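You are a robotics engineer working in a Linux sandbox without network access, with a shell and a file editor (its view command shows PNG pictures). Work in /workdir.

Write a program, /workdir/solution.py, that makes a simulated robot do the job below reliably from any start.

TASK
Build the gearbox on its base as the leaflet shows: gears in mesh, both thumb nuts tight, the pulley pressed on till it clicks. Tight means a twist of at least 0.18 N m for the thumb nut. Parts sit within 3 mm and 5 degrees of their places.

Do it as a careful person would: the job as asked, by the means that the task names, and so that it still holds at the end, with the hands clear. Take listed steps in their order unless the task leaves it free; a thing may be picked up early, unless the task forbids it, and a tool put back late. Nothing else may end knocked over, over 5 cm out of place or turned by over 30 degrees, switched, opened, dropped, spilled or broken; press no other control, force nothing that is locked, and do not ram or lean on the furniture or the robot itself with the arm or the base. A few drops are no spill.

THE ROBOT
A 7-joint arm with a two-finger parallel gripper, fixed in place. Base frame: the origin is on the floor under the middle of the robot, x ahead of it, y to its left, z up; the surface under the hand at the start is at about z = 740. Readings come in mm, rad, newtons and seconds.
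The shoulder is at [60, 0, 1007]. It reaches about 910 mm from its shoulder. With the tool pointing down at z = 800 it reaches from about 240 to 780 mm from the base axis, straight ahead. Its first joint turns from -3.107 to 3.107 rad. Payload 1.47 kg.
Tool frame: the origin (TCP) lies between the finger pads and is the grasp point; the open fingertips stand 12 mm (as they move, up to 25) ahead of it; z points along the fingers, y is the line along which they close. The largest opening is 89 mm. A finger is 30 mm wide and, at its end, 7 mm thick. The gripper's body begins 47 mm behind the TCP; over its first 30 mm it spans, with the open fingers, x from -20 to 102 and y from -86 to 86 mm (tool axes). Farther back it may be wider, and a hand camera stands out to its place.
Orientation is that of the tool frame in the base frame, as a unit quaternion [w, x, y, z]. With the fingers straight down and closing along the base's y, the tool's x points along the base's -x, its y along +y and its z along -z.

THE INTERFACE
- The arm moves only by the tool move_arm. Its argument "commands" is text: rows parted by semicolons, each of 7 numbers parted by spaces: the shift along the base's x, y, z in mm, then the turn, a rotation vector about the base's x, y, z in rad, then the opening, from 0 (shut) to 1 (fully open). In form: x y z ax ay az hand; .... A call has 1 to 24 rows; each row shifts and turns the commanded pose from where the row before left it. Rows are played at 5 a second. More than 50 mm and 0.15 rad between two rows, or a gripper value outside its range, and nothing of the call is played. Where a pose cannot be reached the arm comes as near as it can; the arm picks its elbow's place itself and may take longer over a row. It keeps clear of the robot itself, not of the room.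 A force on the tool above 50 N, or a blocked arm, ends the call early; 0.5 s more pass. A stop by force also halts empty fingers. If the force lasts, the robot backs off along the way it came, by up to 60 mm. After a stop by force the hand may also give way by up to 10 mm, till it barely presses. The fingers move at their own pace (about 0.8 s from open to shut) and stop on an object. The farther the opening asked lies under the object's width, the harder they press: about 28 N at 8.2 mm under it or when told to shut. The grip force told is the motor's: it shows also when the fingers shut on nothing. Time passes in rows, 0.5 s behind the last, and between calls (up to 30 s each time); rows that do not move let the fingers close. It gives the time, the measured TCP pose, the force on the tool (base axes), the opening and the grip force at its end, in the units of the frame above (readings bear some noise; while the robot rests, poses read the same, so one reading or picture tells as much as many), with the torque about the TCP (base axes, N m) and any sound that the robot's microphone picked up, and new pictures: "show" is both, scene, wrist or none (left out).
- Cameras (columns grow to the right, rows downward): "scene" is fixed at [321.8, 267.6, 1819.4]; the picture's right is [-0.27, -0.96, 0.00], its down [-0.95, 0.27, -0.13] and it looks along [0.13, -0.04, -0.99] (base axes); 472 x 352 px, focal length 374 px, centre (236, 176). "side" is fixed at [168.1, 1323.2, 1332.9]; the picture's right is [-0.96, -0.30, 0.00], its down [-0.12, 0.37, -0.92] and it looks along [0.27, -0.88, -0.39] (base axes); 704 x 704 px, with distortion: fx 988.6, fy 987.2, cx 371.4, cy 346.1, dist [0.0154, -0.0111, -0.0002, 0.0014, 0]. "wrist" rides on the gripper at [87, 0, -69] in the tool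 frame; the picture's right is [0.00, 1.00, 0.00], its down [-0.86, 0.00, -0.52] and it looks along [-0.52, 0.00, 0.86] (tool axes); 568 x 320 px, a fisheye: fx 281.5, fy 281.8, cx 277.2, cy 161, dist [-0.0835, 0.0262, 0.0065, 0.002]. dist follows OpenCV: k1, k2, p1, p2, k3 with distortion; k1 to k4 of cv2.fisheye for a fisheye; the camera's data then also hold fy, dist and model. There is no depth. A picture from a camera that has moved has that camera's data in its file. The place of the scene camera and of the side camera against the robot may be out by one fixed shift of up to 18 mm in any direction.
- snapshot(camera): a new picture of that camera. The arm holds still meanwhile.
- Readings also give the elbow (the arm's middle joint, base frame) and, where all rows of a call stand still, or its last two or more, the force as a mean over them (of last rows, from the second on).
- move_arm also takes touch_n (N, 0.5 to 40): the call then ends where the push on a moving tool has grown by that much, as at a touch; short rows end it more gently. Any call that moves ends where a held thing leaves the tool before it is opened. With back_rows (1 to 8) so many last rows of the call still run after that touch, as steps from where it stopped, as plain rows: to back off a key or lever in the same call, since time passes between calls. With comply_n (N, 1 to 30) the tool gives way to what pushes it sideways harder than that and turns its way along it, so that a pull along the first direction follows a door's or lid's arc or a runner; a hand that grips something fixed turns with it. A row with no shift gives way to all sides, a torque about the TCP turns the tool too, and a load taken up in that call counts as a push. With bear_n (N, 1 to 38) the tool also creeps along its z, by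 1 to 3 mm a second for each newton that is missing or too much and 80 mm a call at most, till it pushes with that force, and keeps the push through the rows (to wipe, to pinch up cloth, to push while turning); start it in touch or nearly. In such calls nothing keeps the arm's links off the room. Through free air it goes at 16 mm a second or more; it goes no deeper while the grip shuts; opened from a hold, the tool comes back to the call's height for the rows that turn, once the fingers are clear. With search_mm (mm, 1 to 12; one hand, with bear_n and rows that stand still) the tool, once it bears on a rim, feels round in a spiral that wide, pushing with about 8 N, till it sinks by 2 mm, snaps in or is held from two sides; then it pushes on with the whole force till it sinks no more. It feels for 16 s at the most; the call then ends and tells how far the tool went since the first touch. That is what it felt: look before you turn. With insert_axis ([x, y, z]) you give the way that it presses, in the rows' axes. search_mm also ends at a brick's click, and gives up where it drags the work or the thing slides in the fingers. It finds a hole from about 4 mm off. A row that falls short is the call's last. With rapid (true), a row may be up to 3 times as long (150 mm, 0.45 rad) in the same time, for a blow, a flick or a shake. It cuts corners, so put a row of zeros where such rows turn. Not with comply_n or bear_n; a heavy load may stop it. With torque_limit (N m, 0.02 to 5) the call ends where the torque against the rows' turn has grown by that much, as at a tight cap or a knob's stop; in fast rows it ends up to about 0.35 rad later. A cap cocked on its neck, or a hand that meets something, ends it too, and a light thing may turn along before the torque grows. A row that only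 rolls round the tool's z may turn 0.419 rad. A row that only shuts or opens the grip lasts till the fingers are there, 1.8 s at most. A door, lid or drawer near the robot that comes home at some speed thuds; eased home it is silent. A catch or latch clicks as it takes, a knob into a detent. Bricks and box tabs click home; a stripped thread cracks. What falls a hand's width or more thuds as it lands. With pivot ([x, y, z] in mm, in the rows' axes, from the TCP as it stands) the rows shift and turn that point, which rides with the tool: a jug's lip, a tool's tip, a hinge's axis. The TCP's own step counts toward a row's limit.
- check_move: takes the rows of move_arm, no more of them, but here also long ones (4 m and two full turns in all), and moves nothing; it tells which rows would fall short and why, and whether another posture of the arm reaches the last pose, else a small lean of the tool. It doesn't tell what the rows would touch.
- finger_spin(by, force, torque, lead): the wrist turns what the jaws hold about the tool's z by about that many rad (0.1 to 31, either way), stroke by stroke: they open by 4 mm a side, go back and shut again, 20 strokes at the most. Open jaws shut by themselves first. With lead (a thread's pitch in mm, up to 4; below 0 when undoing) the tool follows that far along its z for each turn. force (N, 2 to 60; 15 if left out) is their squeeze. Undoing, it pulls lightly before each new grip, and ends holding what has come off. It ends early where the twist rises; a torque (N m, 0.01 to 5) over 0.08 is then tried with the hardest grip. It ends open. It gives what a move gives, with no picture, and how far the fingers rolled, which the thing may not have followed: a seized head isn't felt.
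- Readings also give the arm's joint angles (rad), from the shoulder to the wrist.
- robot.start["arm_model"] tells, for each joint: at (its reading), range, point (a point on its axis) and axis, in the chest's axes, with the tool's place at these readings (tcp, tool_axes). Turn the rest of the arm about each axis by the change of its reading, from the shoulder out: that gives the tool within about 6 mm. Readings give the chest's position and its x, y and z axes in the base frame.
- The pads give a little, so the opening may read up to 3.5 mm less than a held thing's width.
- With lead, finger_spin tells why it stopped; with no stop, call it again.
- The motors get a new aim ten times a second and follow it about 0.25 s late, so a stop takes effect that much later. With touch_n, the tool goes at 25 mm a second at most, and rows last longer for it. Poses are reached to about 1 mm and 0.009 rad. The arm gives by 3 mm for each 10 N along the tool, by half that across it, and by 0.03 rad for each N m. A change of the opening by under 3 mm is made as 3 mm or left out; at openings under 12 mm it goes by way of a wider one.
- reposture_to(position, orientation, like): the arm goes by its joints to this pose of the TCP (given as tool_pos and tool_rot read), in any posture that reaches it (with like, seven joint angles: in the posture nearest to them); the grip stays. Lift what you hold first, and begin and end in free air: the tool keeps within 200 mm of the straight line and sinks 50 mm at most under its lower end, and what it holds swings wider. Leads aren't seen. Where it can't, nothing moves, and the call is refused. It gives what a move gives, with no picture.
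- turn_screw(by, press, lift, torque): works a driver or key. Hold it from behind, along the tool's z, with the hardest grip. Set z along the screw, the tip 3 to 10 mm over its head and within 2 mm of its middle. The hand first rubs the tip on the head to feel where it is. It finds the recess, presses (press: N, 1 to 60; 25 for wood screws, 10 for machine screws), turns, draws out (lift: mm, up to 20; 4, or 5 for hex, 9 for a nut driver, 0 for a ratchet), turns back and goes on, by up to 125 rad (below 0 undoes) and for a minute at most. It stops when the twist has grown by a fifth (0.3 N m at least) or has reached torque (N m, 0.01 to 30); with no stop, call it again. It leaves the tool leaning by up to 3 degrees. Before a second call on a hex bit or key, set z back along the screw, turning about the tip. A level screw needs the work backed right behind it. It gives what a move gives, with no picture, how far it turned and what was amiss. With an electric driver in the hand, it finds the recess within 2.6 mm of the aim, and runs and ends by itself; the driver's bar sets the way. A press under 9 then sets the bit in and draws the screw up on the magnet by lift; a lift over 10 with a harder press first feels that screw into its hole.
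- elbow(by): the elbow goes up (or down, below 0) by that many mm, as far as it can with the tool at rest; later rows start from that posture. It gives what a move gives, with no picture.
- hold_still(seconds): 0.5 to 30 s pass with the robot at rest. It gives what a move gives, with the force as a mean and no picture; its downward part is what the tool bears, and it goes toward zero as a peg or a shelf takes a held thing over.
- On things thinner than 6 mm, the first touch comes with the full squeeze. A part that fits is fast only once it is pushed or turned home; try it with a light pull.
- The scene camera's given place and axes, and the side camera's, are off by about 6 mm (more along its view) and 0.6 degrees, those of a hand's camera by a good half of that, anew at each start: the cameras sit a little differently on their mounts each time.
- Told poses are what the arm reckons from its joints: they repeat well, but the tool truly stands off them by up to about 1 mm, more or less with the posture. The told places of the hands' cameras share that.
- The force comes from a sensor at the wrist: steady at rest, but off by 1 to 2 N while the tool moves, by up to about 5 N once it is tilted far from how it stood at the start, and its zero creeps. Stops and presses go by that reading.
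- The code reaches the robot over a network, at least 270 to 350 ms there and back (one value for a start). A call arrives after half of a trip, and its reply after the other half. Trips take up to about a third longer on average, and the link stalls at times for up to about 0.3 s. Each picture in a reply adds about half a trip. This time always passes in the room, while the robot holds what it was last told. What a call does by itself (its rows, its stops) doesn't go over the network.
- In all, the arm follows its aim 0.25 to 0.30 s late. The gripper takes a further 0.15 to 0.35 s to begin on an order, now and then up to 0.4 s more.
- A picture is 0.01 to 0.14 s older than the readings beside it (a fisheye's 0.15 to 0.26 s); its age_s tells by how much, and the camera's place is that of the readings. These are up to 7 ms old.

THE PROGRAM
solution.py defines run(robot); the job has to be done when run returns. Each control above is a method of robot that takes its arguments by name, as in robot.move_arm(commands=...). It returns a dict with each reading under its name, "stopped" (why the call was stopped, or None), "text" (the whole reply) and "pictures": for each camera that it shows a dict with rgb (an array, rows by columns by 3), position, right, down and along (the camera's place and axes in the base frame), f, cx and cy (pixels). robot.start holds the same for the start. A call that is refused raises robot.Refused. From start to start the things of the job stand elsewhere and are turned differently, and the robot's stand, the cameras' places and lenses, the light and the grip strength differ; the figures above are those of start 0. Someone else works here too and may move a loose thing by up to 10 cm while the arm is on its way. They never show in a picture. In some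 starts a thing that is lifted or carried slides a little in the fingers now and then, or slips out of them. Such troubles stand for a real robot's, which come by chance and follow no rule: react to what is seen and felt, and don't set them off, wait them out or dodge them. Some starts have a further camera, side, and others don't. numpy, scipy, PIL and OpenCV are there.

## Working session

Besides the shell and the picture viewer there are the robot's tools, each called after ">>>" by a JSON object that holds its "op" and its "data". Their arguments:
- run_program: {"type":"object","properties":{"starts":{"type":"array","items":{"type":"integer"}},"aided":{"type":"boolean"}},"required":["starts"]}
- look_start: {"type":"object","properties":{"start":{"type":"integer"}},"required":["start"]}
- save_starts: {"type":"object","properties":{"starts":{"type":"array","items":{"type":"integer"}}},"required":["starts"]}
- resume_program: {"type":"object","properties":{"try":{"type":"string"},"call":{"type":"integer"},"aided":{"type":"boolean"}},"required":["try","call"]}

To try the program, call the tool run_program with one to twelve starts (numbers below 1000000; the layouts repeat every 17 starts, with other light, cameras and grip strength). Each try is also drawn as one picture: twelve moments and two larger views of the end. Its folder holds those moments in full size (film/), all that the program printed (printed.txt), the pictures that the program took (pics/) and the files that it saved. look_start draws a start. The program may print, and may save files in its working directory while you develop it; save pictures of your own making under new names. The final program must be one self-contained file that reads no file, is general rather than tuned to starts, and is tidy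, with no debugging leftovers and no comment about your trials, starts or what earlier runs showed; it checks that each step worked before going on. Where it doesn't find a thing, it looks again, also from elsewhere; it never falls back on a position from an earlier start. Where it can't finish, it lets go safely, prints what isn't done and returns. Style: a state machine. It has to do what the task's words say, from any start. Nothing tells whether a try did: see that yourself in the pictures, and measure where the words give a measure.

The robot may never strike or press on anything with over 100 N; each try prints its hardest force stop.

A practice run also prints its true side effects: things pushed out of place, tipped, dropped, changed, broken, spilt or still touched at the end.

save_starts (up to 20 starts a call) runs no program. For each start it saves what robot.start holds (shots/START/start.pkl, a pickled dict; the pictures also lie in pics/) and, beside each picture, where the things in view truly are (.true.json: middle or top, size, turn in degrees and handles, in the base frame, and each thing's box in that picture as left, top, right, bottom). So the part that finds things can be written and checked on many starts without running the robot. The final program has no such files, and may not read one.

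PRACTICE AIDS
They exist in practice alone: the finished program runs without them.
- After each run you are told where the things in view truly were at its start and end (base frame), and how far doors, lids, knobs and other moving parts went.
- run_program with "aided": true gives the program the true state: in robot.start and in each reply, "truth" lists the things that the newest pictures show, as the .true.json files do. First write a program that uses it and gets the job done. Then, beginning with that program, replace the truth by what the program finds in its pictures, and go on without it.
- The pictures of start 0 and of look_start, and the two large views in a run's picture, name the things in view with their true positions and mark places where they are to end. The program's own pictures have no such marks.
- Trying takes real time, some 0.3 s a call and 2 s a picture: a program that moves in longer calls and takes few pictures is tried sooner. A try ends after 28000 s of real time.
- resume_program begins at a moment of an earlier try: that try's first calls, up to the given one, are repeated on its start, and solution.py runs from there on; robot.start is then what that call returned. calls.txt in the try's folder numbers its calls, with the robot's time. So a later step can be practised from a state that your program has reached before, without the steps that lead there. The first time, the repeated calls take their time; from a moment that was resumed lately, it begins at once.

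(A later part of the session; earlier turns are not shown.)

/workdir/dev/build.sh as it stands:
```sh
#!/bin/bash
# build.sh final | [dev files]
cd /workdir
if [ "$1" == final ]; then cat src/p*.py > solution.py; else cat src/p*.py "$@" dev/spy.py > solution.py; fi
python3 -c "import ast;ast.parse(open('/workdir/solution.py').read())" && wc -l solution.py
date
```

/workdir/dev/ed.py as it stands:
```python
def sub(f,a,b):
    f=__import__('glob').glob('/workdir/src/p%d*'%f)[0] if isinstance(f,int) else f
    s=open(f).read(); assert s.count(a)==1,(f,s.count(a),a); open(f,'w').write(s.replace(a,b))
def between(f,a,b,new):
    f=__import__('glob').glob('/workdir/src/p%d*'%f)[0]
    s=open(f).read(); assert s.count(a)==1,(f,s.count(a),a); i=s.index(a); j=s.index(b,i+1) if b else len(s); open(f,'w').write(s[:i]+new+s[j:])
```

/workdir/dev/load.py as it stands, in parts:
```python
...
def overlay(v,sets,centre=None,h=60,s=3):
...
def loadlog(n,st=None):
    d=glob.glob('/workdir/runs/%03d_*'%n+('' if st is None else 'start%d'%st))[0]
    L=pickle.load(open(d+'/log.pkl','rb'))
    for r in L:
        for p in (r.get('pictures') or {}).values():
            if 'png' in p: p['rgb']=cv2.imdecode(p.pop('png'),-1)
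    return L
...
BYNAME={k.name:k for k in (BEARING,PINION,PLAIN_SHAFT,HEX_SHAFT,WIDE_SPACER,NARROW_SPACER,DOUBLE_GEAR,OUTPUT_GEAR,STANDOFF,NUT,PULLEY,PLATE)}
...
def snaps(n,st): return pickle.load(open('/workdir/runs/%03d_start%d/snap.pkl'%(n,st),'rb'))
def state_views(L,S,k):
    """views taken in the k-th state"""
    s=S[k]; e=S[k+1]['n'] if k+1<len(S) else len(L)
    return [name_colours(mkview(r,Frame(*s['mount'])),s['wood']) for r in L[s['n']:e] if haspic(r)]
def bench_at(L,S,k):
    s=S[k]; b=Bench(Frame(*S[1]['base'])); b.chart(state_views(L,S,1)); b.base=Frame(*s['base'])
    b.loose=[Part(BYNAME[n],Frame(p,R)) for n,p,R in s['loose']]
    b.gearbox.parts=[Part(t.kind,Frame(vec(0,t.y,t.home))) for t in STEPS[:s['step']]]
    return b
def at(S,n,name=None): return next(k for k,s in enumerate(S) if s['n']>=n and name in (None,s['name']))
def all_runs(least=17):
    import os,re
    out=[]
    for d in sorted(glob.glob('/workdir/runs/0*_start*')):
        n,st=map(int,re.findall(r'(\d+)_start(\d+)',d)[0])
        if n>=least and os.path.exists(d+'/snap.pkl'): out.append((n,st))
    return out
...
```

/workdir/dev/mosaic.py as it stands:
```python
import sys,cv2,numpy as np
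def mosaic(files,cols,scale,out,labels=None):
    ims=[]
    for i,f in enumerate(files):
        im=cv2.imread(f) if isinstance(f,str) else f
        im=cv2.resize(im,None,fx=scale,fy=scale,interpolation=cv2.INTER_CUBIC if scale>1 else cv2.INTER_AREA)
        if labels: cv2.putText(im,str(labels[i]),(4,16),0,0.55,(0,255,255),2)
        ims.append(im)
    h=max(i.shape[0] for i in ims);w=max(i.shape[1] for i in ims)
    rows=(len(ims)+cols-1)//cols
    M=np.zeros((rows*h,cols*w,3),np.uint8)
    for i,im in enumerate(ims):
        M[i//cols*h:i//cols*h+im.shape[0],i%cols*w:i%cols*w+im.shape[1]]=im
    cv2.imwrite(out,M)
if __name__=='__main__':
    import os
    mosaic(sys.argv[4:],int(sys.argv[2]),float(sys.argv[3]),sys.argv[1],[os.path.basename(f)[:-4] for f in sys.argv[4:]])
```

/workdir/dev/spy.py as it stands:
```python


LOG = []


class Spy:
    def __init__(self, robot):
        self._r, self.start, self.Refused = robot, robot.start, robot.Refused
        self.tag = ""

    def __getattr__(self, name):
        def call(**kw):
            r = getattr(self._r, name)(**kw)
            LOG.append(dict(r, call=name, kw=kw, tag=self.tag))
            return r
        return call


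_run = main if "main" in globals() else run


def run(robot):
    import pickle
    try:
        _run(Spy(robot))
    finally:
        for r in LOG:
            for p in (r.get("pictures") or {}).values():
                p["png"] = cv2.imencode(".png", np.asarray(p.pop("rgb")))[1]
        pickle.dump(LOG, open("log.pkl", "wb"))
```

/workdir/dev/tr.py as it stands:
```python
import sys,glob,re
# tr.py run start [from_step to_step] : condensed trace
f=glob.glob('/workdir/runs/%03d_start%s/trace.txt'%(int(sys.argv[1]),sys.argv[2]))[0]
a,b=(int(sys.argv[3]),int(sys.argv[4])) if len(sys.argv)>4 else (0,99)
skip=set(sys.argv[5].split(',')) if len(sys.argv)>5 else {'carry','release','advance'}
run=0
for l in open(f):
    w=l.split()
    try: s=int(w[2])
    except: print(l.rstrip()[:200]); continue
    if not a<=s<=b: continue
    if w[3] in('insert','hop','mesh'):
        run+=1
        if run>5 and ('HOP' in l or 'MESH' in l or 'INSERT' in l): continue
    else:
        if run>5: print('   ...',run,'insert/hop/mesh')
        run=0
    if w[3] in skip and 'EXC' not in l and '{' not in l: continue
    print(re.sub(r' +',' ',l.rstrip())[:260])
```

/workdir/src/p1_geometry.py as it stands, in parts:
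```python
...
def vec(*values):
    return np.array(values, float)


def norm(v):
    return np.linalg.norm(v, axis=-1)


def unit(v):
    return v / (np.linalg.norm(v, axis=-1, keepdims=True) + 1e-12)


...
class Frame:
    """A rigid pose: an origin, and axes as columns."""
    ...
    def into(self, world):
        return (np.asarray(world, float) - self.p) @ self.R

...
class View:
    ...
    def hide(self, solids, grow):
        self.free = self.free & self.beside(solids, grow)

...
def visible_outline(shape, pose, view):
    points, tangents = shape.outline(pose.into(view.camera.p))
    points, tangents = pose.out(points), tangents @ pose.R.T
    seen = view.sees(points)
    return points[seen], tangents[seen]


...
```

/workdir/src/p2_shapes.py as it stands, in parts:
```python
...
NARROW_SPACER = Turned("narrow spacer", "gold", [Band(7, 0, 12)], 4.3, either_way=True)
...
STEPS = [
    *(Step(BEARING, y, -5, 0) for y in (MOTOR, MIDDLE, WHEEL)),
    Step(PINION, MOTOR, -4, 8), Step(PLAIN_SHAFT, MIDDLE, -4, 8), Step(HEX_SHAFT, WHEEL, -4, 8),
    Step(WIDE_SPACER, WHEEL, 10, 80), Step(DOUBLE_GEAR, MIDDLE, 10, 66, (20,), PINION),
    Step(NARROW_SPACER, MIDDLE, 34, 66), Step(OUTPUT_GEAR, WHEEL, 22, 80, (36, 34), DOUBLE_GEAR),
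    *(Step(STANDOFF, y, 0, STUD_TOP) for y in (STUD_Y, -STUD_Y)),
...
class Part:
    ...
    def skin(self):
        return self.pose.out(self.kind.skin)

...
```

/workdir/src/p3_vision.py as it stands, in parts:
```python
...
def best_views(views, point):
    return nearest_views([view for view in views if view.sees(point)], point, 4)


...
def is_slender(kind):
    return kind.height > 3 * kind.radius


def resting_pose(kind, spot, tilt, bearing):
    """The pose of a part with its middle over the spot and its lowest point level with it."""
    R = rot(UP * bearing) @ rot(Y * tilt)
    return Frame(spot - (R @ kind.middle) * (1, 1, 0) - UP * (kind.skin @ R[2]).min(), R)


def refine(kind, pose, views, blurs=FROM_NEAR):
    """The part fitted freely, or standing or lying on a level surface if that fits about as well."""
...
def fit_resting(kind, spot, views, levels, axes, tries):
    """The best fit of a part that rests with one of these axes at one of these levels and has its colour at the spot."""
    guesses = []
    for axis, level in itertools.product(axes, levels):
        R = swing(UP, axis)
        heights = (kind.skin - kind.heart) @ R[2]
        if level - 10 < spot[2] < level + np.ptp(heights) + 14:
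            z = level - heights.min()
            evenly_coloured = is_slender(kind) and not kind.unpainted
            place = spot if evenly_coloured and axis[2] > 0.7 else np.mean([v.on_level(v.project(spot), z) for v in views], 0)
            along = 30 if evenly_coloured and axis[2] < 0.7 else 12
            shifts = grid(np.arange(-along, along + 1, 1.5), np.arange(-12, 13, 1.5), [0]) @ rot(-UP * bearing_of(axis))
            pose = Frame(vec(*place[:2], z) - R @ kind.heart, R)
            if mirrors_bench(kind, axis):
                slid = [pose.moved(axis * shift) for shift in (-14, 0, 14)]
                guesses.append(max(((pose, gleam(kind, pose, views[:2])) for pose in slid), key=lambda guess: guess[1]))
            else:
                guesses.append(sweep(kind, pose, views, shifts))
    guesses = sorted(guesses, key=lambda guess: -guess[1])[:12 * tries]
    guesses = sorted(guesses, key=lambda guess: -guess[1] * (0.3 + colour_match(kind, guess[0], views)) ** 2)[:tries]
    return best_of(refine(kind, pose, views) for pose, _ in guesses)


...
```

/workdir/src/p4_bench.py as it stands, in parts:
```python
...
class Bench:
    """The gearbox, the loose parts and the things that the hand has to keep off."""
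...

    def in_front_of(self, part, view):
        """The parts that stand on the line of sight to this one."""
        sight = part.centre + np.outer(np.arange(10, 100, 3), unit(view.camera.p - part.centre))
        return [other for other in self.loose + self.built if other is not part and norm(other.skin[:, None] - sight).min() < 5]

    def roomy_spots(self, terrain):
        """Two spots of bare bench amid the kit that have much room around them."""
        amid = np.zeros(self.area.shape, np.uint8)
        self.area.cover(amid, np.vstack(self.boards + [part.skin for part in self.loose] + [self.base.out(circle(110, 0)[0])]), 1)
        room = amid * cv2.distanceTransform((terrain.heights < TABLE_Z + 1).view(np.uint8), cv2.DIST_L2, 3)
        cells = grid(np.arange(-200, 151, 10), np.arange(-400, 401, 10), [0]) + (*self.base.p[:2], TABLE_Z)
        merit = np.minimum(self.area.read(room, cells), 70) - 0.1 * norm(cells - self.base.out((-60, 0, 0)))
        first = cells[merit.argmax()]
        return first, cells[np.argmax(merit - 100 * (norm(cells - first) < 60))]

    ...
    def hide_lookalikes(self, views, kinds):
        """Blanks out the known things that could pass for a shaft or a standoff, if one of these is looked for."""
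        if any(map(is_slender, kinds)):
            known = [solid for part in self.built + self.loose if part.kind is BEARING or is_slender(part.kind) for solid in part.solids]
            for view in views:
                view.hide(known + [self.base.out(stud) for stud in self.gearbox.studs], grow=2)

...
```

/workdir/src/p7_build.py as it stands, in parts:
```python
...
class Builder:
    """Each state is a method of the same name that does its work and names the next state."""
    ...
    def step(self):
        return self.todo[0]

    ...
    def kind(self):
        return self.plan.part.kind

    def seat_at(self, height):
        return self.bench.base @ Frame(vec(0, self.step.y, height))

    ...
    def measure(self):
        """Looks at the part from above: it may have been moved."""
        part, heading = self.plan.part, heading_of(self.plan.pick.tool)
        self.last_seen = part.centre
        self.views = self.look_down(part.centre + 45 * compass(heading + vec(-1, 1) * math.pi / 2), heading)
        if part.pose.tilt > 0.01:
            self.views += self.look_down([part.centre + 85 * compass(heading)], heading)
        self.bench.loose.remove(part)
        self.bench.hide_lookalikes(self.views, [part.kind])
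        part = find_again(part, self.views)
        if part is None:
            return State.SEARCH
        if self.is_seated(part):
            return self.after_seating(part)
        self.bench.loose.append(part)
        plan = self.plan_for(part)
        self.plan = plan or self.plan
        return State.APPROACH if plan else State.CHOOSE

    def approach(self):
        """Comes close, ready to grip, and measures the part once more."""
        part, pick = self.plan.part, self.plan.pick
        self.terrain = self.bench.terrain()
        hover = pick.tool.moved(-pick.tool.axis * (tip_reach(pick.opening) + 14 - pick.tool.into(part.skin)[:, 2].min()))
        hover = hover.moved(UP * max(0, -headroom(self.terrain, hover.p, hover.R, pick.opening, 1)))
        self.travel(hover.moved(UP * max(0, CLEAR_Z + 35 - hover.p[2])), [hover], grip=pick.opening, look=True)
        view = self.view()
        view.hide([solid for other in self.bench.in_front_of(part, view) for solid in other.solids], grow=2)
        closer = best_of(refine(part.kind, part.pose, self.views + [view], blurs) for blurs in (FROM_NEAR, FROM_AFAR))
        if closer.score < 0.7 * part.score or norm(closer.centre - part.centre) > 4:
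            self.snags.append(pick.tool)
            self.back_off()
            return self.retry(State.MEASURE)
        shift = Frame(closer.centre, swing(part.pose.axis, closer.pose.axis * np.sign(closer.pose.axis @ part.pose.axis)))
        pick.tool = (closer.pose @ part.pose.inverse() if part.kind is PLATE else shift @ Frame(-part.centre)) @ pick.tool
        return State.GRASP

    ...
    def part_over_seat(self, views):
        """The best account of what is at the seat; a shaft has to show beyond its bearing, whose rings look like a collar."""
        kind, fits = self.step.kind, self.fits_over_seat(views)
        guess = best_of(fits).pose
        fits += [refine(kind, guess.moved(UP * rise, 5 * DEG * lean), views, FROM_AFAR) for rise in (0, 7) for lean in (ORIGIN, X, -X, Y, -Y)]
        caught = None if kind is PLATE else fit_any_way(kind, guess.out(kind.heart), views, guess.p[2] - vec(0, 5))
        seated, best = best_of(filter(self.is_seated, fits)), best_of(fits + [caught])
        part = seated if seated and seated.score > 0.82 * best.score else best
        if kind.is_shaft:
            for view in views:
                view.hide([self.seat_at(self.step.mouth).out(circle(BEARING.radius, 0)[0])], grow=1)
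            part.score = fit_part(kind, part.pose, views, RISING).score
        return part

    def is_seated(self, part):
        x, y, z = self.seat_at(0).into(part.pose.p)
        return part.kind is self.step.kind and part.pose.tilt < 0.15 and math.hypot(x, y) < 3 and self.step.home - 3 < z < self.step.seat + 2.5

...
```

>>> {"op": "run_program", "data": {"starts": [194,195,196,197,198,199], "aided": true}}

```text
start 194: the program ran to its end; ended at 530 s after 183 calls; force stops 0; side effects: none; picture: runs/030_start194/film.png
truly, at the start (base frame, mm): flange bearing middle [518.0, 348.0, 746.0], turned -72.0 degrees; flange bearing middle [586.0, 346.0, 746.0], turned -94.0 degrees; flange bearing middle [546.0, 227.0, 757.0], turned -116.0 degrees; flange bearing middle [634.0, 344.0, 746.0], turned 59.0 degrees; flange bearing middle [602.0, 225.0, 757.0], turned -19.0 degrees; flange bearing middle [515.0, 292.0, 757.0], turned -126.0 degrees; pinion shaft middle [701.0, 121.0, 790.0], turned 75.0 degrees; plain shaft middle [692.0, 220.0, 787.0], turned -90.0 degrees; hex shaft middle [692.0, 160.0, 794.0], turned -90.0 degrees; double gear middle [506.0, -226.0, 763.0], turned -68.0 degrees; wide spacer middle [587.0, -417.0, 746.0], turned -157.0 degrees; output gear middle [704.0, -416.0, 752.0], turned -65.0 degrees; narrow spacer middle [671.0, -309.0, 757.0], turned 20.0 degrees; long standoff middle [703.0, -215.0, 775.0], turned -173.0 degrees; long standoff middle [692.0, -256.0, 775.0], turned -90.0 degrees; bearing plate middle [620.0, -280.0, 764.0], turned -90.0 degrees
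truly, at the end (base frame, mm): flange bearing middle [635.0, 9.0, 764.0], turned -71.0 degrees; flange bearing middle [586.0, 346.0, 746.0], turned -94.0 degrees; flange bearing middle [635.0, -68.0, 764.0], turned -113.0 degrees; flange bearing middle [634.0, 344.0, 746.0], turned 59.0 degrees; flange bearing middle [635.0, -30.0, 764.0], turned -19.0 degrees; flange bearing middle [571.0, 72.0, 746.0], turned 126.0 degrees; pinion shaft middle [635.0, 9.0, 797.0], turned 90.0 degrees; plain shaft middle [692.0, 220.0, 787.0], turned -90.0 degrees; hex shaft middle [692.0, 160.0, 794.0], turned -90.0 degrees; double gear middle [506.0, -226.0, 763.0], turned -68.0 degrees; wide spacer middle [587.0, -417.0, 746.0], turned -157.0 degrees; output gear middle [704.0, -416.0, 752.0], turned -65.0 degrees; narrow spacer middle [671.0, -309.0, 757.0], turned 20.0 degrees; long standoff middle [703.0, -215.0, 775.0], turned -173.0 degrees; long standoff middle [692.0, -256.0, 775.0], turned -90.0 degrees; bearing plate middle [620.0, -280.0, 764.0], turned -90.0 degrees
Not done: pinion shaft not fitted, plain shaft not fitted, hex shaft not fitted, wide spacer not fitted, double gear not fitted, narrow spacer not fitted, output gear not fitted, long standoff not fitted, long standoff not fitted, bearing plate not fitted, flange bearing not fitted, flange bearing not fitted, flange bearing not fitted, thumb nut not fitted, thumb nut not fitted, pulley not fitted

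start 195: the program ran to its end; ended at 916 s after 297 calls; force stops 0; side effects: none; picture: runs/030_start195/film.png
truly, at the start (base frame, mm): flange bearing middle [638.0, 238.0, 757.0], turned -137.0 degrees; flange bearing middle [588.0, 257.0, 757.0], turned -176.0 degrees; flange bearing middle [642.0, 329.0, 757.0], turned -94.0 degrees; flange bearing middle [576.0, 163.0, 752.0], turned 47.0 degrees; flange bearing middle [526.0, 247.0, 757.0], turned -96.0 degrees; flange bearing middle [518.0, 295.0, 757.0], turned 164.0 degrees; pinion shaft middle [692.0, 330.0, 791.0], turned -90.0 degrees; plain shaft middle [692.0, 270.0, 787.0], turned -90.0 degrees; hex shaft middle [692.0, 210.0, 794.0], turned -90.0 degrees; double gear middle [520.0, -137.0, 763.0], turned -127.0 degrees; wide spacer middle [714.0, -355.0, 746.0], turned -6.0 degrees; output gear middle [597.0, -383.0, 752.0], turned 44.0 degrees; narrow spacer middle [672.0, -141.0, 757.0], turned -104.0 degrees; long standoff middle [514.0, -236.0, 775.0], turned -175.0 degrees; long standoff middle [680.0, -195.0, 775.0], turned -93.0 degrees; bearing plate middle [607.0, -216.0, 764.0], turned -93.0 degrees
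truly, at the end (base frame, mm): flange bearing middle [638.0, 238.0, 757.0], turned -137.0 degrees; flange bearing middle [635.0, 59.0, 764.0], turned -177.0 degrees; flange bearing middle [635.0, 20.0, 764.0], turned -34.0 degrees; flange bearing middle [587.0, 157.0, 749.0], turned 58.0 degrees; flange bearing middle [563.0, 152.0, 752.0], turned -128.0 degrees; flange bearing middle [635.0, -18.0, 764.0], turned 162.0 degrees; pinion shaft middle [635.0, 59.0, 797.0], turned -59.0 degrees; plain shaft middle [635.0, 20.0, 793.0], turned -87.0 degrees; hex shaft middle [635.0, -18.0, 800.0], turned -91.0 degrees; double gear middle [635.0, 20.0, 784.0], turned 115.0 degrees; wide spacer middle [634.0, -18.0, 778.0], turned 113.0 degrees; output gear middle [597.0, -383.0, 752.0], turned 44.0 degrees; narrow spacer middle [823.0, -30.0, 747.0], turned 122.0 degrees; long standoff middle [514.0, -236.0, 775.0], turned -175.0 degrees; long standoff middle [680.0, -195.0, 775.0], turned -93.0 degrees; bearing plate middle [607.0, -216.0, 764.0], turned -93.0 degrees
Not done: narrow spacer not fitted, output gear not fitted, long standoff not fitted, long standoff not fitted, bearing plate not fitted, flange bearing not fitted, flange bearing not fitted, flange bearing not fitted, thumb nut not fitted, thumb nut not fitted, pulley not fitted

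start 196: the program ran to its end; ended at 559 s after 187 calls; force stops 0; side effects: none; picture: runs/030_start196/film.png
truly, at the start (base frame, mm): flange bearing middle [473.0, 397.0, 746.0], turned -160.0 degrees; flange bearing middle [413.0, 251.0, 757.0], turned 152.0 degrees; flange bearing middle [407.0, 353.0, 757.0], turned 94.0 degrees; flange bearing middle [470.0, 266.0, 757.0], turned -89.0 degrees; flange bearing middle [596.0, 380.0, 749.0], turned -89.0 degrees; flange bearing middle [475.0, 171.0, 757.0], turned 165.0 degrees; pinion shaft middle [529.0, 374.0, 779.0], turned 97.0 degrees; plain shaft middle [594.0, 268.0, 787.0], turned -89.0 degrees; hex shaft middle [595.0, 208.0, 794.0], turned -89.0 degrees; double gear middle [430.0, -182.0, 763.0], turned -90.0 degrees; wide spacer middle [438.0, -328.0, 757.0], turned -86.0 degrees; output gear middle [576.0, -371.0, 752.0], turned -175.0 degrees; narrow spacer middle [592.0, -272.0, 757.0], turned -21.0 degrees; long standoff middle [578.0, -135.0, 775.0], turned 160.0 degrees; long standoff middle [592.0, -206.0, 775.0], turned -90.0 degrees; bearing plate middle [520.0, -230.0, 764.0], turned -90.0 degrees
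truly, at the end (base frame, mm): flange bearing middle [535.0, 59.0, 764.0], turned 177.0 degrees; flange bearing middle [413.0, 251.0, 757.0], turned 152.0 degrees; flange bearing middle [407.0, 113.0, 746.0], turned 95.0 degrees; flange bearing middle [535.0, 20.0, 764.0], turned -87.0 degrees; flange bearing middle [596.0, 380.0, 749.0], turned -89.0 degrees; flange bearing middle [535.0, -18.0, 764.0], turned 167.0 degrees; pinion shaft middle [535.0, 59.0, 797.0], turned 102.0 degrees; plain shaft middle [594.0, 268.0, 787.0], turned -89.0 degrees; hex shaft middle [595.0, 208.0, 794.0], turned -89.0 degrees; double gear middle [430.0, -182.0, 763.0], turned -90.0 degrees; wide spacer middle [438.0, -328.0, 757.0], turned -86.0 degrees; output gear middle [576.0, -371.0, 752.0], turned -175.0 degrees; narrow spacer middle [592.0, -272.0, 757.0], turned -21.0 degrees; long standoff middle [578.0, -135.0, 775.0], turned 160.0 degrees; long standoff middle [592.0, -206.0, 775.0], turned -90.0 degrees; bearing plate middle [520.0, -230.0, 764.0], turned -90.0 degrees
Not done: pinion shaft not fitted, plain shaft not fitted, hex shaft not fitted, wide spacer not fitted, double gear not fitted, narrow spacer not fitted, output gear not fitted, long standoff not fitted, long standoff not fitted, bearing plate not fitted, flange bearing not fitted, flange bearing not fitted, flange bearing not fitted, thumb nut not fitted, thumb nut not fitted, pulley not fitted

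start 197: the program ran to its end; ended at 1406 s after 464 calls; force stops 0; side effects: none; picture: runs/030_start197/film.png
truly, at the start (base frame, mm): flange bearing middle [460.0, 330.0, 757.0], turned -90.0 degrees; flange bearing middle [597.0, 380.0, 751.0], turned -135.0 degrees; flange bearing middle [460.0, 270.0, 757.0], turned -90.0 degrees; flange bearing middle [586.0, 222.0, 757.0], turned -179.0 degrees; flange bearing middle [456.0, 164.0, 753.0], turned 70.0 degrees; flange bearing middle [518.0, 210.0, 757.0], turned -90.0 degrees; pinion shaft middle [470.0, 378.0, 779.0], turned -98.0 degrees; plain shaft middle [642.0, 270.0, 787.0], turned -90.0 degrees; hex shaft middle [642.0, 210.0, 794.0], turned -90.0 degrees; double gear middle [468.0, -147.0, 763.0], turned -110.0 degrees; wide spacer middle [459.0, -348.0, 749.0], turned 179.0 degrees; output gear middle [388.0, -302.0, 752.0], turned 177.0 degrees; narrow spacer middle [642.0, -254.0, 757.0], turned -90.0 degrees; long standoff middle [469.0, -251.0, 775.0], turned 168.0 degrees; long standoff middle [642.0, -206.0, 775.0], turned -90.0 degrees; bearing plate middle [570.0, -230.0, 764.0], turned -90.0 degrees
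truly, at the end (base frame, mm): flange bearing middle [585.0, 20.0, 764.0], turned -90.0 degrees; flange bearing middle [585.0, 20.0, 817.0], turned -142.0 degrees; flange bearing middle [585.0, -18.0, 764.0], turned -90.0 degrees; flange bearing middle [585.0, 59.0, 764.0], turned -118.0 degrees; flange bearing middle [585.0, -18.0, 817.0], turned -118.0 degrees; flange bearing middle [585.0, 59.0, 817.0], turned 39.0 degrees; pinion shaft middle [585.0, 59.0, 797.0], turned -98.0 degrees; plain shaft middle [585.0, 20.0, 793.0], turned -112.0 degrees; hex shaft middle [585.0, -18.0, 800.0], turned 65.0 degrees; double gear middle [585.0, 20.0, 784.0], turned -115.0 degrees; wide spacer middle [585.0, -18.0, 778.0], turned 19.0 degrees; output gear middle [585.0, -18.0, 796.0], turned -176.0 degrees; narrow spacer middle [585.0, 20.0, 802.0], turned -10.0 degrees; long standoff middle [584.0, 100.0, 786.0], turned 129.0 degrees; long standoff middle [585.0, -60.0, 786.0], turned -145.0 degrees; bearing plate middle [585.0, 20.0, 813.0], turned -90.0 degrees
The gearbox is built.

start 198: the program ran to its end; ended at 1840 s after 596 calls; force stops 0; side effects: none; picture: runs/030_start198/film.png
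truly, at the start (base frame, mm): flange bearing middle [564.0, 402.0, 746.0], turned 171.0 degrees; flange bearing middle [470.0, 196.0, 757.0], turned 117.0 degrees; flange bearing middle [552.0, 330.0, 757.0], turned 47.0 degrees; flange bearing middle [632.0, 400.0, 746.0], turned 78.0 degrees; flange bearing middle [560.0, 279.0, 757.0], turned 3.0 degrees; flange bearing middle [509.0, 259.0, 757.0], turned -91.0 degrees; pinion shaft middle [576.0, 322.0, 767.0], turned -69.0 degrees; plain shaft middle [642.0, 270.0, 787.0], turned -90.0 degrees; hex shaft middle [642.0, 210.0, 794.0], turned -90.0 degrees; double gear middle [434.0, -251.0, 763.0], turned -30.0 degrees; wide spacer middle [674.0, -334.0, 746.0], turned 51.0 degrees; output gear middle [444.0, -347.0, 758.0], turned 98.0 degrees; narrow spacer middle [621.0, -252.0, 757.0], turned -91.0 degrees; long standoff middle [623.0, -156.0, 775.0], turned -91.0 degrees; long standoff middle [622.0, -204.0, 775.0], turned -91.0 degrees; bearing plate middle [550.0, -226.0, 764.0], turned -91.0 degrees
truly, at the end (base frame, mm): flange bearing middle [585.0, -18.0, 764.0], turned 168.0 degrees; flange bearing middle [585.0, 59.0, 817.0], turned 113.0 degrees; flange bearing middle [568.0, 132.0, 753.0], turned -24.0 degrees; flange bearing middle [632.0, 400.0, 746.0], turned 78.0 degrees; flange bearing middle [585.0, 20.0, 764.0], turned 6.0 degrees; flange bearing middle [585.0, 59.0, 764.0], turned -91.0 degrees; pinion shaft middle [585.0, 59.0, 797.0], turned -146.0 degrees; plain shaft middle [585.0, 20.0, 793.0], turned -77.0 degrees; hex shaft middle [585.0, -18.0, 800.0], turned 76.0 degrees; double gear middle [585.0, 20.0, 784.0], turned 4.0 degrees; wide spacer middle [585.0, -18.0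, 778.0], turned -165.0 degrees; output gear middle [585.0, -18.0, 796.0], turned -104.0 degrees; narrow spacer middle [585.0, 20.0, 802.0], turned -59.0 degrees; long standoff middle [585.0, -60.0, 786.0], turned -101.0 degrees; long standoff middle [585.0, 100.0, 786.0], turned -61.0 degrees; bearing plate middle [585.0, 20.0, 813.0], turned -90.0 degrees
Not done: flange bearing not fitted, flange bearing not fitted, thumb nut not fitted, thumb nut not fitted, pulley not fitted

start 199: the program ran to its end; ended at 1607 s after 536 calls; force stops 0; side effects: none; picture: runs/030_start199/film.png
truly, at the start (base frame, mm): flange bearing middle [657.0, 316.0, 757.0], turned -90.0 degrees; flange bearing middle [514.0, 396.0, 746.0], turned -136.0 degrees; flange bearing middle [516.0, 267.0, 757.0], turned -92.0 degrees; flange bearing middle [591.0, 322.0, 757.0], turned -43.0 degrees; flange bearing middle [539.0, 160.0, 753.0], turned 1.0 degrees; flange bearing middle [573.0, 205.0, 757.0], turned -92.0 degrees; pinion shaft middle [574.0, 370.0, 779.0], turned 93.0 degrees; plain shaft middle [698.0, 262.0, 787.0], turned -92.0 degrees; hex shaft middle [697.0, 202.0, 794.0], turned -92.0 degrees; double gear middle [513.0, -162.0, 763.0], turned 124.0 degrees; wide spacer middle [629.0, -367.0, 746.0], turned 80.0 degrees; output gear middle [489.0, -287.0, 763.0], turned 95.0 degrees; narrow spacer middle [571.0, -239.0, 757.0], turned -85.0 degrees; long standoff middle [692.0, -132.0, 775.0], turned -118.0 degrees; long standoff middle [692.0, -206.0, 775.0], turned -90.0 degrees; bearing plate middle [620.0, -230.0, 764.0], turned -90.0 degrees
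truly, at the end (base frame, mm): flange bearing middle [635.0, 20.0, 764.0], turned 7.0 degrees; flange bearing middle [635.0, 59.0, 817.0], turned -136.0 degrees; flange bearing middle [635.0, 20.0, 817.0], turned -73.0 degrees; flange bearing middle [635.0, -18.0, 764.0], turned -41.0 degrees; flange bearing middle [635.0, -18.0, 817.0], turned 117.0 degrees; flange bearing middle [635.0, 59.0, 764.0], turned -87.0 degrees; pinion shaft middle [635.0, 59.0, 797.0], turned 89.0 degrees; plain shaft middle [635.0, 20.0, 793.0], turned 170.0 degrees; hex shaft middle [635.0, -18.0, 800.0], turned 139.0 degrees; double gear middle [635.0, 20.0, 784.0], turned 118.0 degrees; wide spacer middle [635.0, -18.0, 778.0], turned 48.0 degrees; output gear middle [635.0, -18.0, 796.0], turned 77.0 degrees; narrow spacer middle [635.0, 20.0, 802.0], turned 116.0 degrees; long standoff middle [635.0, -60.0, 786.0], turned -130.0 degrees; long standoff middle [635.0, 100.0, 786.0], turned -90.0 degrees; bearing plate middle [635.0, 20.0, 813.0], turned -90.0 degrees
The gearbox is built.
```

```bash
cd /workdir; python3 dev/tr.py 30 194 3 3 | cut -c1-220 | tail -30; python3 dev/tr.py 30 196 3 3 | cut -c1-220 | tail -30
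```

```text
 322 #109 3 choose ->MEASUR pinion shaft [ 66. 150.4 27.5] T0 s0.60 J3 -0.1
 322 #109 3 measure ->APPROA pinion shaft [ 65.9 150.1 27.5] T0 s0.71 c0.4 w12 sl0 h90 t0 o22.0 True |true [0.2 0.6 0. ] T0
 329 #111 3 approach ->GRASP shift [ 0. -0.1 0. ] 0.71/T0/z751.5 0.69/T0/z751.0
 333 #112 3 grasp ->CARRY opening 12.0 F[ 0.2 0. -0.5]
 340 #115 3 carry EXC Dropped() INJECTED: the held thing left the tool [0.3 0.1 0.2] 8.1
 345 #117 3 recover ->INSPEC last [-0.1 38.2 58.4]
 352 #122 3 inspect ->SEARCH z 0.4 s0.53 views 3 |true [ 0.2 0.9 -0.5] T0 cpu5
 360 #125 3 search ->SURVEY missing ['pinion shaft'] flange be:0.58T180
 378 #130 3 survey ->CHOOSE missing ['pinion shaft'] flange be:0.58T180 cpu4
 427 #147 3 choose ->SURVEY pinion shaft [ 66. 150.8 27.5] T0 s0.71 J3 -0.0
 427 #147 3 survey ->CHOOSE missing ['pinion shaft'] flange be:0.58T180 cpu4
 476 #164 3 choose ->SURVEY pinion shaft [ 66. 150.8 27.5] T0 s0.71 J3 0.1
 476 #164 3 survey ->CHOOSE missing ['pinion shaft'] flange be:0.58T180 cpu4
 525 #181 3 choose ->SURVEY pinion shaft [ 66. 150.8 27.5] T0 s0.71 J3 0.2
 525 #181 3 survey ->FINISH missing ['pinion shaft'] flange be:0.58T180
 525 #181 3 finish ->END
END 183 calls [] 16 left
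 333 #112 3 choose ->MEASUR pinion shaft [ -5.5 353.5 17.2] T0 s0.75 J3 0.2
 333 #112 3 measure ->APPROA pinion shaft [ -5.5 353.5 17.2] T0 s0.80 c0.4 w8 sl0 h90 t0 o18.0 True |true [-0.3 0.5 0. ] T0
 344 #114 3 approach ->GRASP shift [ 0. -0. 0.] 0.75/T0/z740.2 0.75/T0/z740.0
 348 #115 3 grasp ->CARRY opening 8.0 F[ 0. -0.3 -1.1]
 354 #118 3 carry EXC Dropped() INJECTED: the held thing left the tool [-0.1 -0.2 2.1] 0.0
 362 #120 3 recover ->INSPEC last [ 0.5 38.8 59.8]
 368 #124 3 inspect ->SEARCH z 0.4 s0.57 views 3 |true [0.2 0.6 0.2] T0 cpu4
 376 #127 3 search ->SURVEY missing ['pinion shaft'] flange be:0.72T15
 394 #132 3 survey ->CHOOSE missing ['pinion shaft'] flange be:0.72T15 cpu4
 444 #149 3 choose ->SURVEY pinion shaft [ -5.5 353.5 17.2] T0 s0.80 J3 0.2
 444 #149 3 survey ->CHOOSE missing ['pinion shaft'] flange be:0.72T15 cpu4
 493 #166 3 choose ->SURVEY pinion shaft [ -5.5 353.5 17.2] T0 s0.80 J3 0.4
 493 #166 3 survey ->CHOOSE missing ['pinion shaft'] flange be:0.72T15 cpu4
 553 #185 3 choose ->SURVEY pinion shaft [ -5.5 353.5 17.2] T0 s0.80 J3 0.0
 553 #185 3 survey ->FINISH missing ['pinion shaft'] flange be:0.72T15
 553 #185 3 finish ->END
END 187 calls [] 16 left
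```

```bash
cd /workdir && python3 dev/tr.py 30 195 8 8 | cut -c1-200 | tail -12; python3 dev/tr.py 30 198 14 14 | cut -c1-200 | tail -60
```

```text
 726 #232 8 recover ->INSPEC last [-0. 1. 83.7]
 732 #236 8 inspect ->SEARCH z 35.6 s0.26 views 3
 741 #239 8 search ->SURVEY missing ['narrow spacer'] thumb nut:0.69T48 pulley:0.78T30 flange be:0.62T14 flange be:0.69T51
 756 #244 8 survey ->CHOOSE missing [] thumb nut:0.69T48 pulley:0.78T30 flange be:0.62T14 flange be:0.69T51 narrow sp:0.62T90 cpu5
 806 #261 8 choose ->SURVEY narrow spacer [ 36.6 -160.3 -4.9] T0 s0.83 J3 0.3
 806 #261 8 survey ->CHOOSE missing [] thumb nut:0.69T48 pulley:0.78T30 flange be:0.62T14 flange be:0.69T51 narrow sp:0.62T90 cpu3
 858 #278 8 choose ->SURVEY narrow spacer [ 36.6 -160.3 -4.9] T0 s0.83 J3 0.3
 858 #278 8 survey ->CHOOSE missing [] thumb nut:0.69T48 pulley:0.78T30 flange be:0.62T14 flange be:0.69T51 narrow sp:0.62T90 cpu4
 910 #295 8 choose ->SURVEY narrow spacer [ 36.6 -160.3 -4.9] T0 s0.83 J3 0.4
 910 #295 8 survey ->FINISH missing [] thumb nut:0.69T48 pulley:0.78T30 flange be:0.62T14 flange be:0.69T51 narrow sp:0.62T90
 910 #295 8 finish ->END
END 297 calls [] 11 left
 1291 #429 14 choose ->MEASUR flange bearing [-33.3 310. -4.6] T0 s0.52 J3 0.7
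 1291 #429 14 measure ->APPROA flange bearing [-33.3 310.2 -4.6] T0 s0.72 c1.8 w28 sl0 h90 t0 o38.0 True |true [ 0.6 0.3 -0.5] T0
 1298 #431 14 approach ->GRASP shift [ 0.4 -0.1 0. ] 0.57/T11/z751.7 0.67/T0/z751.0
 1302 #432 14 grasp ->CARRY opening 28.0 F[-0.4 -0.6 0.2]
 1307 #435 14 carry EXC Dropped() INJECTED: the held thing left the tool [-0.3 -0.3 0.5] 0.0
 1312 #437 14 recover ->SEARCH last [-9.4 84.1 95.7]
 1318 #441 14 search ->CHOOSE missing [] thumb nut:0.58T47 flange be:0.57T145
 1331 #446 14 choose ->MEASUR flange bearing [-17.3 111.6 -10.3] T145 s0.57 J3 0.9 cpu3
 1348 #450 14 measure ->SEARCH flange bearing [-17.3 111.6 -10.3] T145 s0.57 c30.1 w28 sl150 h-87 t5 o34.0 False |true [0.9 0.3 1.1] T144
 1357 #453 14 search ->CHOOSE missing [] thumb nut:0.58T47 flange be:0.50T147
 1372 #458 14 choose ->MEASUR flange bearing [-17.3 111.9 -9.8] T147 s0.50 J3 0.8
 1388 #462 14 measure ->SEARCH flange bearing [-17.3 111.9 -9.8] T147 s0.50 c25.2 w28 sl150 h-87 t3 o38.0 False |true [ 0.8 -0.1 0.6] T144
 1397 #465 14 search ->CHOOSE missing [] thumb nut:0.58T47 flange be:0.49T146
 1412 #470 14 choose ->MEASUR flange bearing [-17.2 111.9 -9.7] T146 s0.49 J3 0.9
 1428 #474 14 measure ->SEARCH flange bearing [-17.2 111.9 -9.7] T146 s0.49 c25.3 w28 sl150 h-83 t4 o38.0 False |true [ 0.8 -0.1 0.5] T144
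 1436 #477 14 search ->CHOOSE missing [] thumb nut:0.58T47 flange be:0.55T146
 1451 #482 14 choose ->MEASUR flange bearing [-17.2 112. -9.8] T146 s0.55 J3 0.8
 1467 #486 14 measure ->SEARCH flange bearing [-17.2 112. -9.8] T146 s0.55 c25.3 w28 sl150 h-83 t4 o38.0 False |true [ 0.7 -0.1 0.7] T144
 1476 #489 14 search ->CHOOSE missing [] thumb nut:0.58T47 flange be:0.55T146
 1490 #494 14 choose ->MEASUR flange bearing [-17.3 111.9 -9.8] T146 s0.55 J3 0.7
 1507 #498 14 measure ->SEARCH flange bearing [-17.3 111.9 -9.8] T146 s0.55 c25.3 w28 sl150 h-82 t4 o38.0 False |true [ 0.8 -0.1 0.6] T144
 1515 #501 14 search ->CHOOSE missing [] thumb nut:0.58T47 flange be:0.57T146
 1530 #506 14 choose ->MEASUR flange bearing [-17.4 111.5 -9.7] T146 s0.57 J3 0.6
 1539 #508 14 measure ->SEARCH flange bearing [-17.4 111.5 -9.7] T146 s0.57 c25.2 w28 sl150 h-83 t4 o38.0 False |true [ 0.8 -0.1 0.6] T144
 1548 #511 14 search ->CHOOSE missing [] thumb nut:0.58T47 flange be:0.57T147 cpu4
 1563 #516 14 choose ->MEASUR flange bearing [-17.6 111.6 -10. ] T147 s0.57 J3 0.6 cpu3
 1574 #518 14 measure ->SEARCH flange bearing [-17.6 111.6 -10. ] T147 s0.57 c29.5 w28 sl150 h-84 t3 o38.0 False |true [ 0.9 -0.1 0.9] T144
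 1582 #521 14 search ->CHOOSE missing [] thumb nut:0.58T47 flange be:0.52T146
 1598 #526 14 choose ->MEASUR flange bearing [-17.4 111.5 -9.8] T146 s0.52 J3 0.6
 1608 #528 14 measure ->SEARCH flange bearing [-17.4 111.5 -9.8] T146 s0.52 c25.3 w28 sl150 h-87 t4 o38.0 False |true [1. 0. 0.6] T144
 1616 #531 14 search ->CHOOSE missing [] thumb nut:0.58T47 flange be:0.55T146 cpu3
 1632 #536 14 choose ->MEASUR flange bearing [-17.1 112. -9.8] T146 s0.55 J3 0.9
 1649 #540 14 measure ->SEARCH flange bearing [-17.1 112. -9.8] T146 s0.55 c25.3 w28 sl150 h-85 t4 o38.0 False |true [ 0.8 -0.2 0.7] T144
 1658 #543 14 search ->CHOOSE missing [] thumb nut:0.58T47 flange be:0.54T146 cpu3
 1673 #548 14 choose ->MEASUR flange bearing [-17.5 112.1 -9.5] T146 s0.54 J3 0.9 cpu3
 1691 #552 14 measure ->SEARCH flange bearing [-17.5 112.1 -9.5] T146 s0.54 c25.1 w28 sl150 h-83 t4 o38.0 False |true [ 0.9 -0.2 0.4] T144
 1700 #555 14 search ->CHOOSE missing [] thumb nut:0.58T47 flange be:0.58T146 cpu3
 1715 #560 14 choose ->MEASUR flange bearing [-17.2 112.1 -9.5] T146 s0.58 J3 0.7 cpu4
 1733 #564 14 measure ->SEARCH flange bearing [-17.2 112.1 -9.5] T146 s0.58 c25.1 w28 sl150 h-85 t4 o38.0 False |true [ 0.9 -0.3 0.3] T144
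 1742 #567 14 search ->CHOOSE missing [] thumb nut:0.58T47 flange be:0.56T147 cpu4
 1757 #572 14 choose ->MEASUR flange bearing [-17.4 111.8 -9.3] T147 s0.56 J3 0.7 cpu4
 1768 #574 14 measure ->SEARCH flange bearing [-17.4 111.8 -9.3] T147 s0.56 c25.0 w28 sl150 h-85 t3 o38.0 False |true [ 0.9 -0.3 0.2] T144
 1777 #577 14 search ->CHOOSE missing [] thumb nut:0.58T47 flange be:0.52T145 cpu3
 1793 #582 14 choose ->MEASUR flange bearing [-17.3 111.7 -10. ] T145 s0.52 J3 0.7
 1802 #584 14 measure ->SEARCH flange bearing [-17.3 111.7 -10. ] T145 s0.52 c25.4 w28 sl150 h-85 t5 o38.0 False |true [ 0.7 -0.3 0.8] T144
 1810 #587 14 search ->CHOOSE missing [] thumb nut:0.58T47 flange be:0.53T146 cpu4
 1826 #592 14 choose ->FINISH flange bearing [-17.5 111.7 -9.4] T146 s0.53 J3 0.7 cpu3
 1837 #594 14 finish ->END
END 596 calls [] 5 left
```

```bash
cd /workdir/dev && export OMP_NUM_THREADS=1 OPENBLAS_NUM_THREADS=1 && cat > t1.py <<'E'
from load import *
ims=[]
L=loadlog(30,198);S=snaps(30,198);k=at(S,450,'measure');V=state_views(L,S,k);B=bench_at(L,S,k)
p=min(B.loose,key=lambda p:norm(p.centre-B.base.p))
for v in V: ims.append(overlay(v,[visible_outline(p.kind,p.pose,v)[0]],p.centre,h=60,s=3)); print([o.kind.name for o in B.in_front_of(p,v)], refine(p.kind,p.pose,[v]).score)
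print(refine(p.kind,p.pose,V).score)
L=loadlog(30,195);S=snaps(30,195);k=at(S,244,'survey');V=state_views(L,S,k);B=bench_at(L,S,k+1)
p=[p for p in B.loose if p.kind is NARROW_SPACER][0];print(p.centre,p.pose.axis,B.leaflet.into(p.centre))
for v in best_views(V,p.centre)[:3]: ims.append(overlay(v,[visible_outline(p.kind,p.pose,v)[0]],p.centre,h=60,s=3))
cv2.imwrite('/workdir/view/a.png',np.vstack([np.hstack(ims[:3]),np.hstack(ims[3:])]))
E
python3 t1.py
```

```text
[] 0.293296976636339
[] 0.3055524888431121
['bearing plate'] 0.05971982569424054
0.32468937076483123
[822.75 -31.31 747.  ] [0.83 0.55 0.  ] [-11.55 -70.58   7.  ]
```

View /workdir/view/a.png

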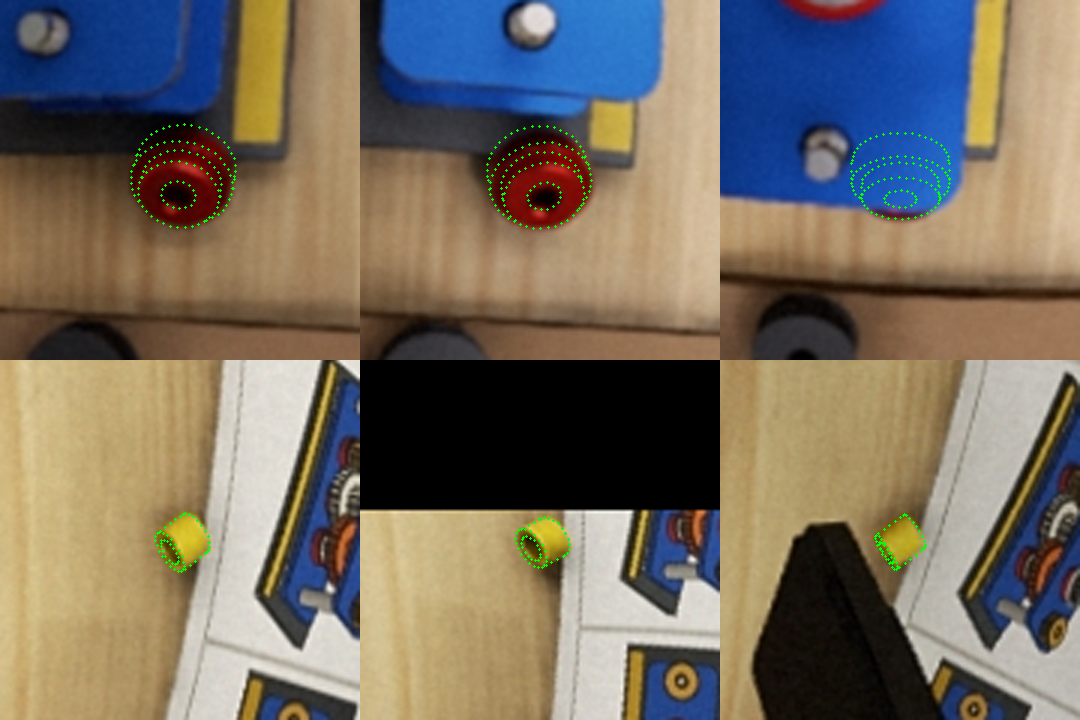

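```bash
cd /workdir/dev && export OMP_NUM_THREADS=1 OPENBLAS_NUM_THREADS=1 && cat > e1.py <<'E'
from ed import *
sub(3,'''def resting_pose(''','''def is_rod(kind):
    """Slender and of one colour all along."""
    return is_slender(kind) and not kind.unpainted


def resting_pose(''')
sub(3,'''            evenly_coloured = is_slender(kind) and not kind.unpainted
''','')
sub(3,"spot if evenly_coloured and","spot if is_rod(kind) and")
sub(3,"30 if evenly_coloured and","30 if is_rod(kind) and")
sub(4,"any(map(is_slender, kinds))","any(map(is_rod, kinds))")
sub(7,"        if kind.is_shaft:\n            for view in views:","        if kind.is_shaft and is_rod(kind):\n            for view in views:")
between(4,"    def in_front_of(","    def roomy_spots",'''    def hide_foreground(self, views, part):
        """Blanks out the parts that stand on a line of sight to this one."""
        for view in views:
            sight = part.centre + np.outer(np.arange(10, 120, 3), unit(view.camera.p - part.centre))
            view.hide([solid for other in self.loose + self.built if other is not part and norm(other.skin[:, None] - sight).min() < 5
                       for solid in other.solids], grow=2)

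''')
sub(7,"        view.hide([solid for other in self.bench.in_front_of(part, view) for solid in other.solids], grow=2)\n","        self.bench.hide_foreground([view], part)\n")
sub(7,"        self.bench.hide_lookalikes(self.views, [part.kind])\n","        self.bench.hide_lookalikes(self.views, [part.kind])\n        self.bench.hide_foreground(self.views, part)\n")
E
python3 e1.py; grep -n "in_front_of" ../src/* trace.py; cat > det3.py <<'E'
# replay INSPECT and MEASURE states against the truth: det3.py i|m least_run | run/start ...
from load import *
from multiprocessing import Pool
MODE=sys.argv[1]
def job(a):
    n,st=a;cv2.setNumThreads(1);S=snaps(n,st)
    ks=[k for k,s in enumerate(S[:-1]) if s['name']==('inspect' if MODE=='i' else 'measure')]
    if not ks: return ''
    L=loadlog(n,st);B=Bench(Frame(*S[1]['base']));o=''
    for k in ks:
        s=S[k];V=state_views(L,S,k)
        if len(V)<2: continue
        B.base=Frame(*S[k+1]['base']);B.loose=[Part(BYNAME[n],Frame(p,R),0.6) for n,p,R in s['loose']]
        B.gearbox.parts=[Part(t.kind,Frame(vec(0,t.y,t.home))) for t in STEPS[:s['step']]]
        b=Builder.__new__(Builder);b.bench=B;b.todo=STEPS[s['step']:]
        T=[t for r in L[s['n']:S[k+1]['n']] for t in r.get('truth') or []]
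        def err(p): return min([norm(p.centre-x['centre']) for x in T if x['name']==p.kind.name] or [-1])
        if MODE=='i':
            p=b.part_over_seat(V);there=0<=err(Part(p.kind,b.seat_at(b.step.seat)))<3
            o+=f" #{s['n']} {p.kind.name[:5]} {p.score:.2f} {'S' if b.is_seated(p) else 'u'}{'S' if there else 'u'} e{err(p):.0f},"
        else:
            c=np.mean([v.camera.p for v in V[:2]],0);p=min(B.loose,key=lambda p:norm((p.centre-c)[:2]));B.loose.remove(p)
            B.hide_lookalikes(V,[p.kind]);f0=[v.free.sum() for v in V];a=refine(p.kind,p.pose,V)
            B.hide_foreground(V,p)
            if f0!=[v.free.sum() for v in V]:
                q=refine(p.kind,p.pose,V);o+=f" #{s['n']} {p.kind.name[:5]} {a.score:.2f} e{err(a):.0f}>{q.score:.2f} e{err(q):.0f},"
    return f'{n}/{st}'+o+'\n' if o else ''
if __name__=='__main__':
    A=[tuple(map(int,a.split('/'))) for a in sys.argv[2:] if '/' in a] or all_runs(int(sys.argv[2]))
    for r in Pool(2).imap(job,A): print(r,end='',flush=True)
E
time timeout 280 python3 det3.py m 26; time timeout 280 python3 det3.py i 29
```

```text
29/189 #253 outpu 0.79 e1>0.80 e1,
30/197 #279 outpu 0.71 e1>0.71 e1,
30/198 #324 outpu 0.72 e0>0.75 e0, #450 flang 0.32 e1>0.55 e1, #462 flang 0.33 e1>0.55 e1, #474 flang 0.33 e1>0.57 e1, #486 flang 0.34 e1>0.57 e1, #498 flang 0.34 e1>0.57 e1, #508 flang 0.33 e1>0.55 e1, #518 flang 0.32 e1>0.54 e1, #528 flang 0.33 e1>0.56 e1, #540 flang 0.34 e1>0.56 e1, #552 flang 0.35 e1>0.59 e1, #564 flang 0.33 e1>0.55 e1, #574 flang 0.33 e1>0.57 e1, #584 flang 0.33 e1>0.57 e1,
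29/187 #45 flang 0.10 uu e45, #91 flang 0.10 uu e39, #124 pinio 0.19 uu e159,
29/188 #47 flang 0.85 SS e1, #293 long  0.68 SS e1,
29/189 #45 flang 0.92 SS e1, #246 outpu 0.82 uu e1, #295 long  0.34 uu e54,
29/190 #47 flang 0.09 uu e42, #411 beari 0.68 SS e1, #426 flang 0.36 uu e9, #464 flang 0.10 uu e37, #514 thumb 0.53 Su e-1,
29/192 #45 flang 0.71 uu e1, #252 doubl 0.69 SS e1, #331 long  0.60 SS e1, #500 pulle 0.37 uu e-1,
29/193 #57 flang 0.68 uu e1, #150 wide  0.42 SS e2, #167 doubl 0.69 SS e2, #182 narro 0.38 SS e2, #216 long  0.62 SS e1,
30/194 #122 pinio 0.54 SS e2,
30/195 #87 flang 0.71 uu e1, #126 plain 0.71 SS e1, #165 doubl 0.40 uu e36, #236 narro 0.26 uu e219,
30/196 #64 flang 0.85 SS e1, #109 flang 0.87 SS e1, #124 pinio 0.57 SS e1,
30/197 #274 outpu 0.76 uu e1, #306 long  0.66 SS e0, #321 long  0.57 SS e1, #348 flang 0.12 uu e30,
30/198 #135 pinio 0.61 SS e1, #181 hex s 0.61 SS e0, #244 doubl 0.40 uu e23, #319 outpu 0.71 uu e0, #349 long  0.61 SS e1, #364 long  0.57 SS e0,
30/199 #57 flang 0.73 uu e1, #96 pinio 0.62 uu e2, #175 hex s 0.02 uu e142, #257 narro 0.23 uu e175, #295 outpu 0.19 uu e196, #344 long  0.65 SS e0, #400 flang 0.86 uu e0,
real	0m33.840s
user	1m3.270s
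sys	0m1.347s

real	0m58.793s
user	1m43.822s
sys	0m0.617s
```

```bash
cd /workdir && cp -r src bak/src_i; dev/build.sh dev/trace.py; df -h . | tail -1; du -sh runs
```

```text
2225 solution.py
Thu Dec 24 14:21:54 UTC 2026
/dev/vda        252G  9.2G   72G  12% /
6.8G	runs
```

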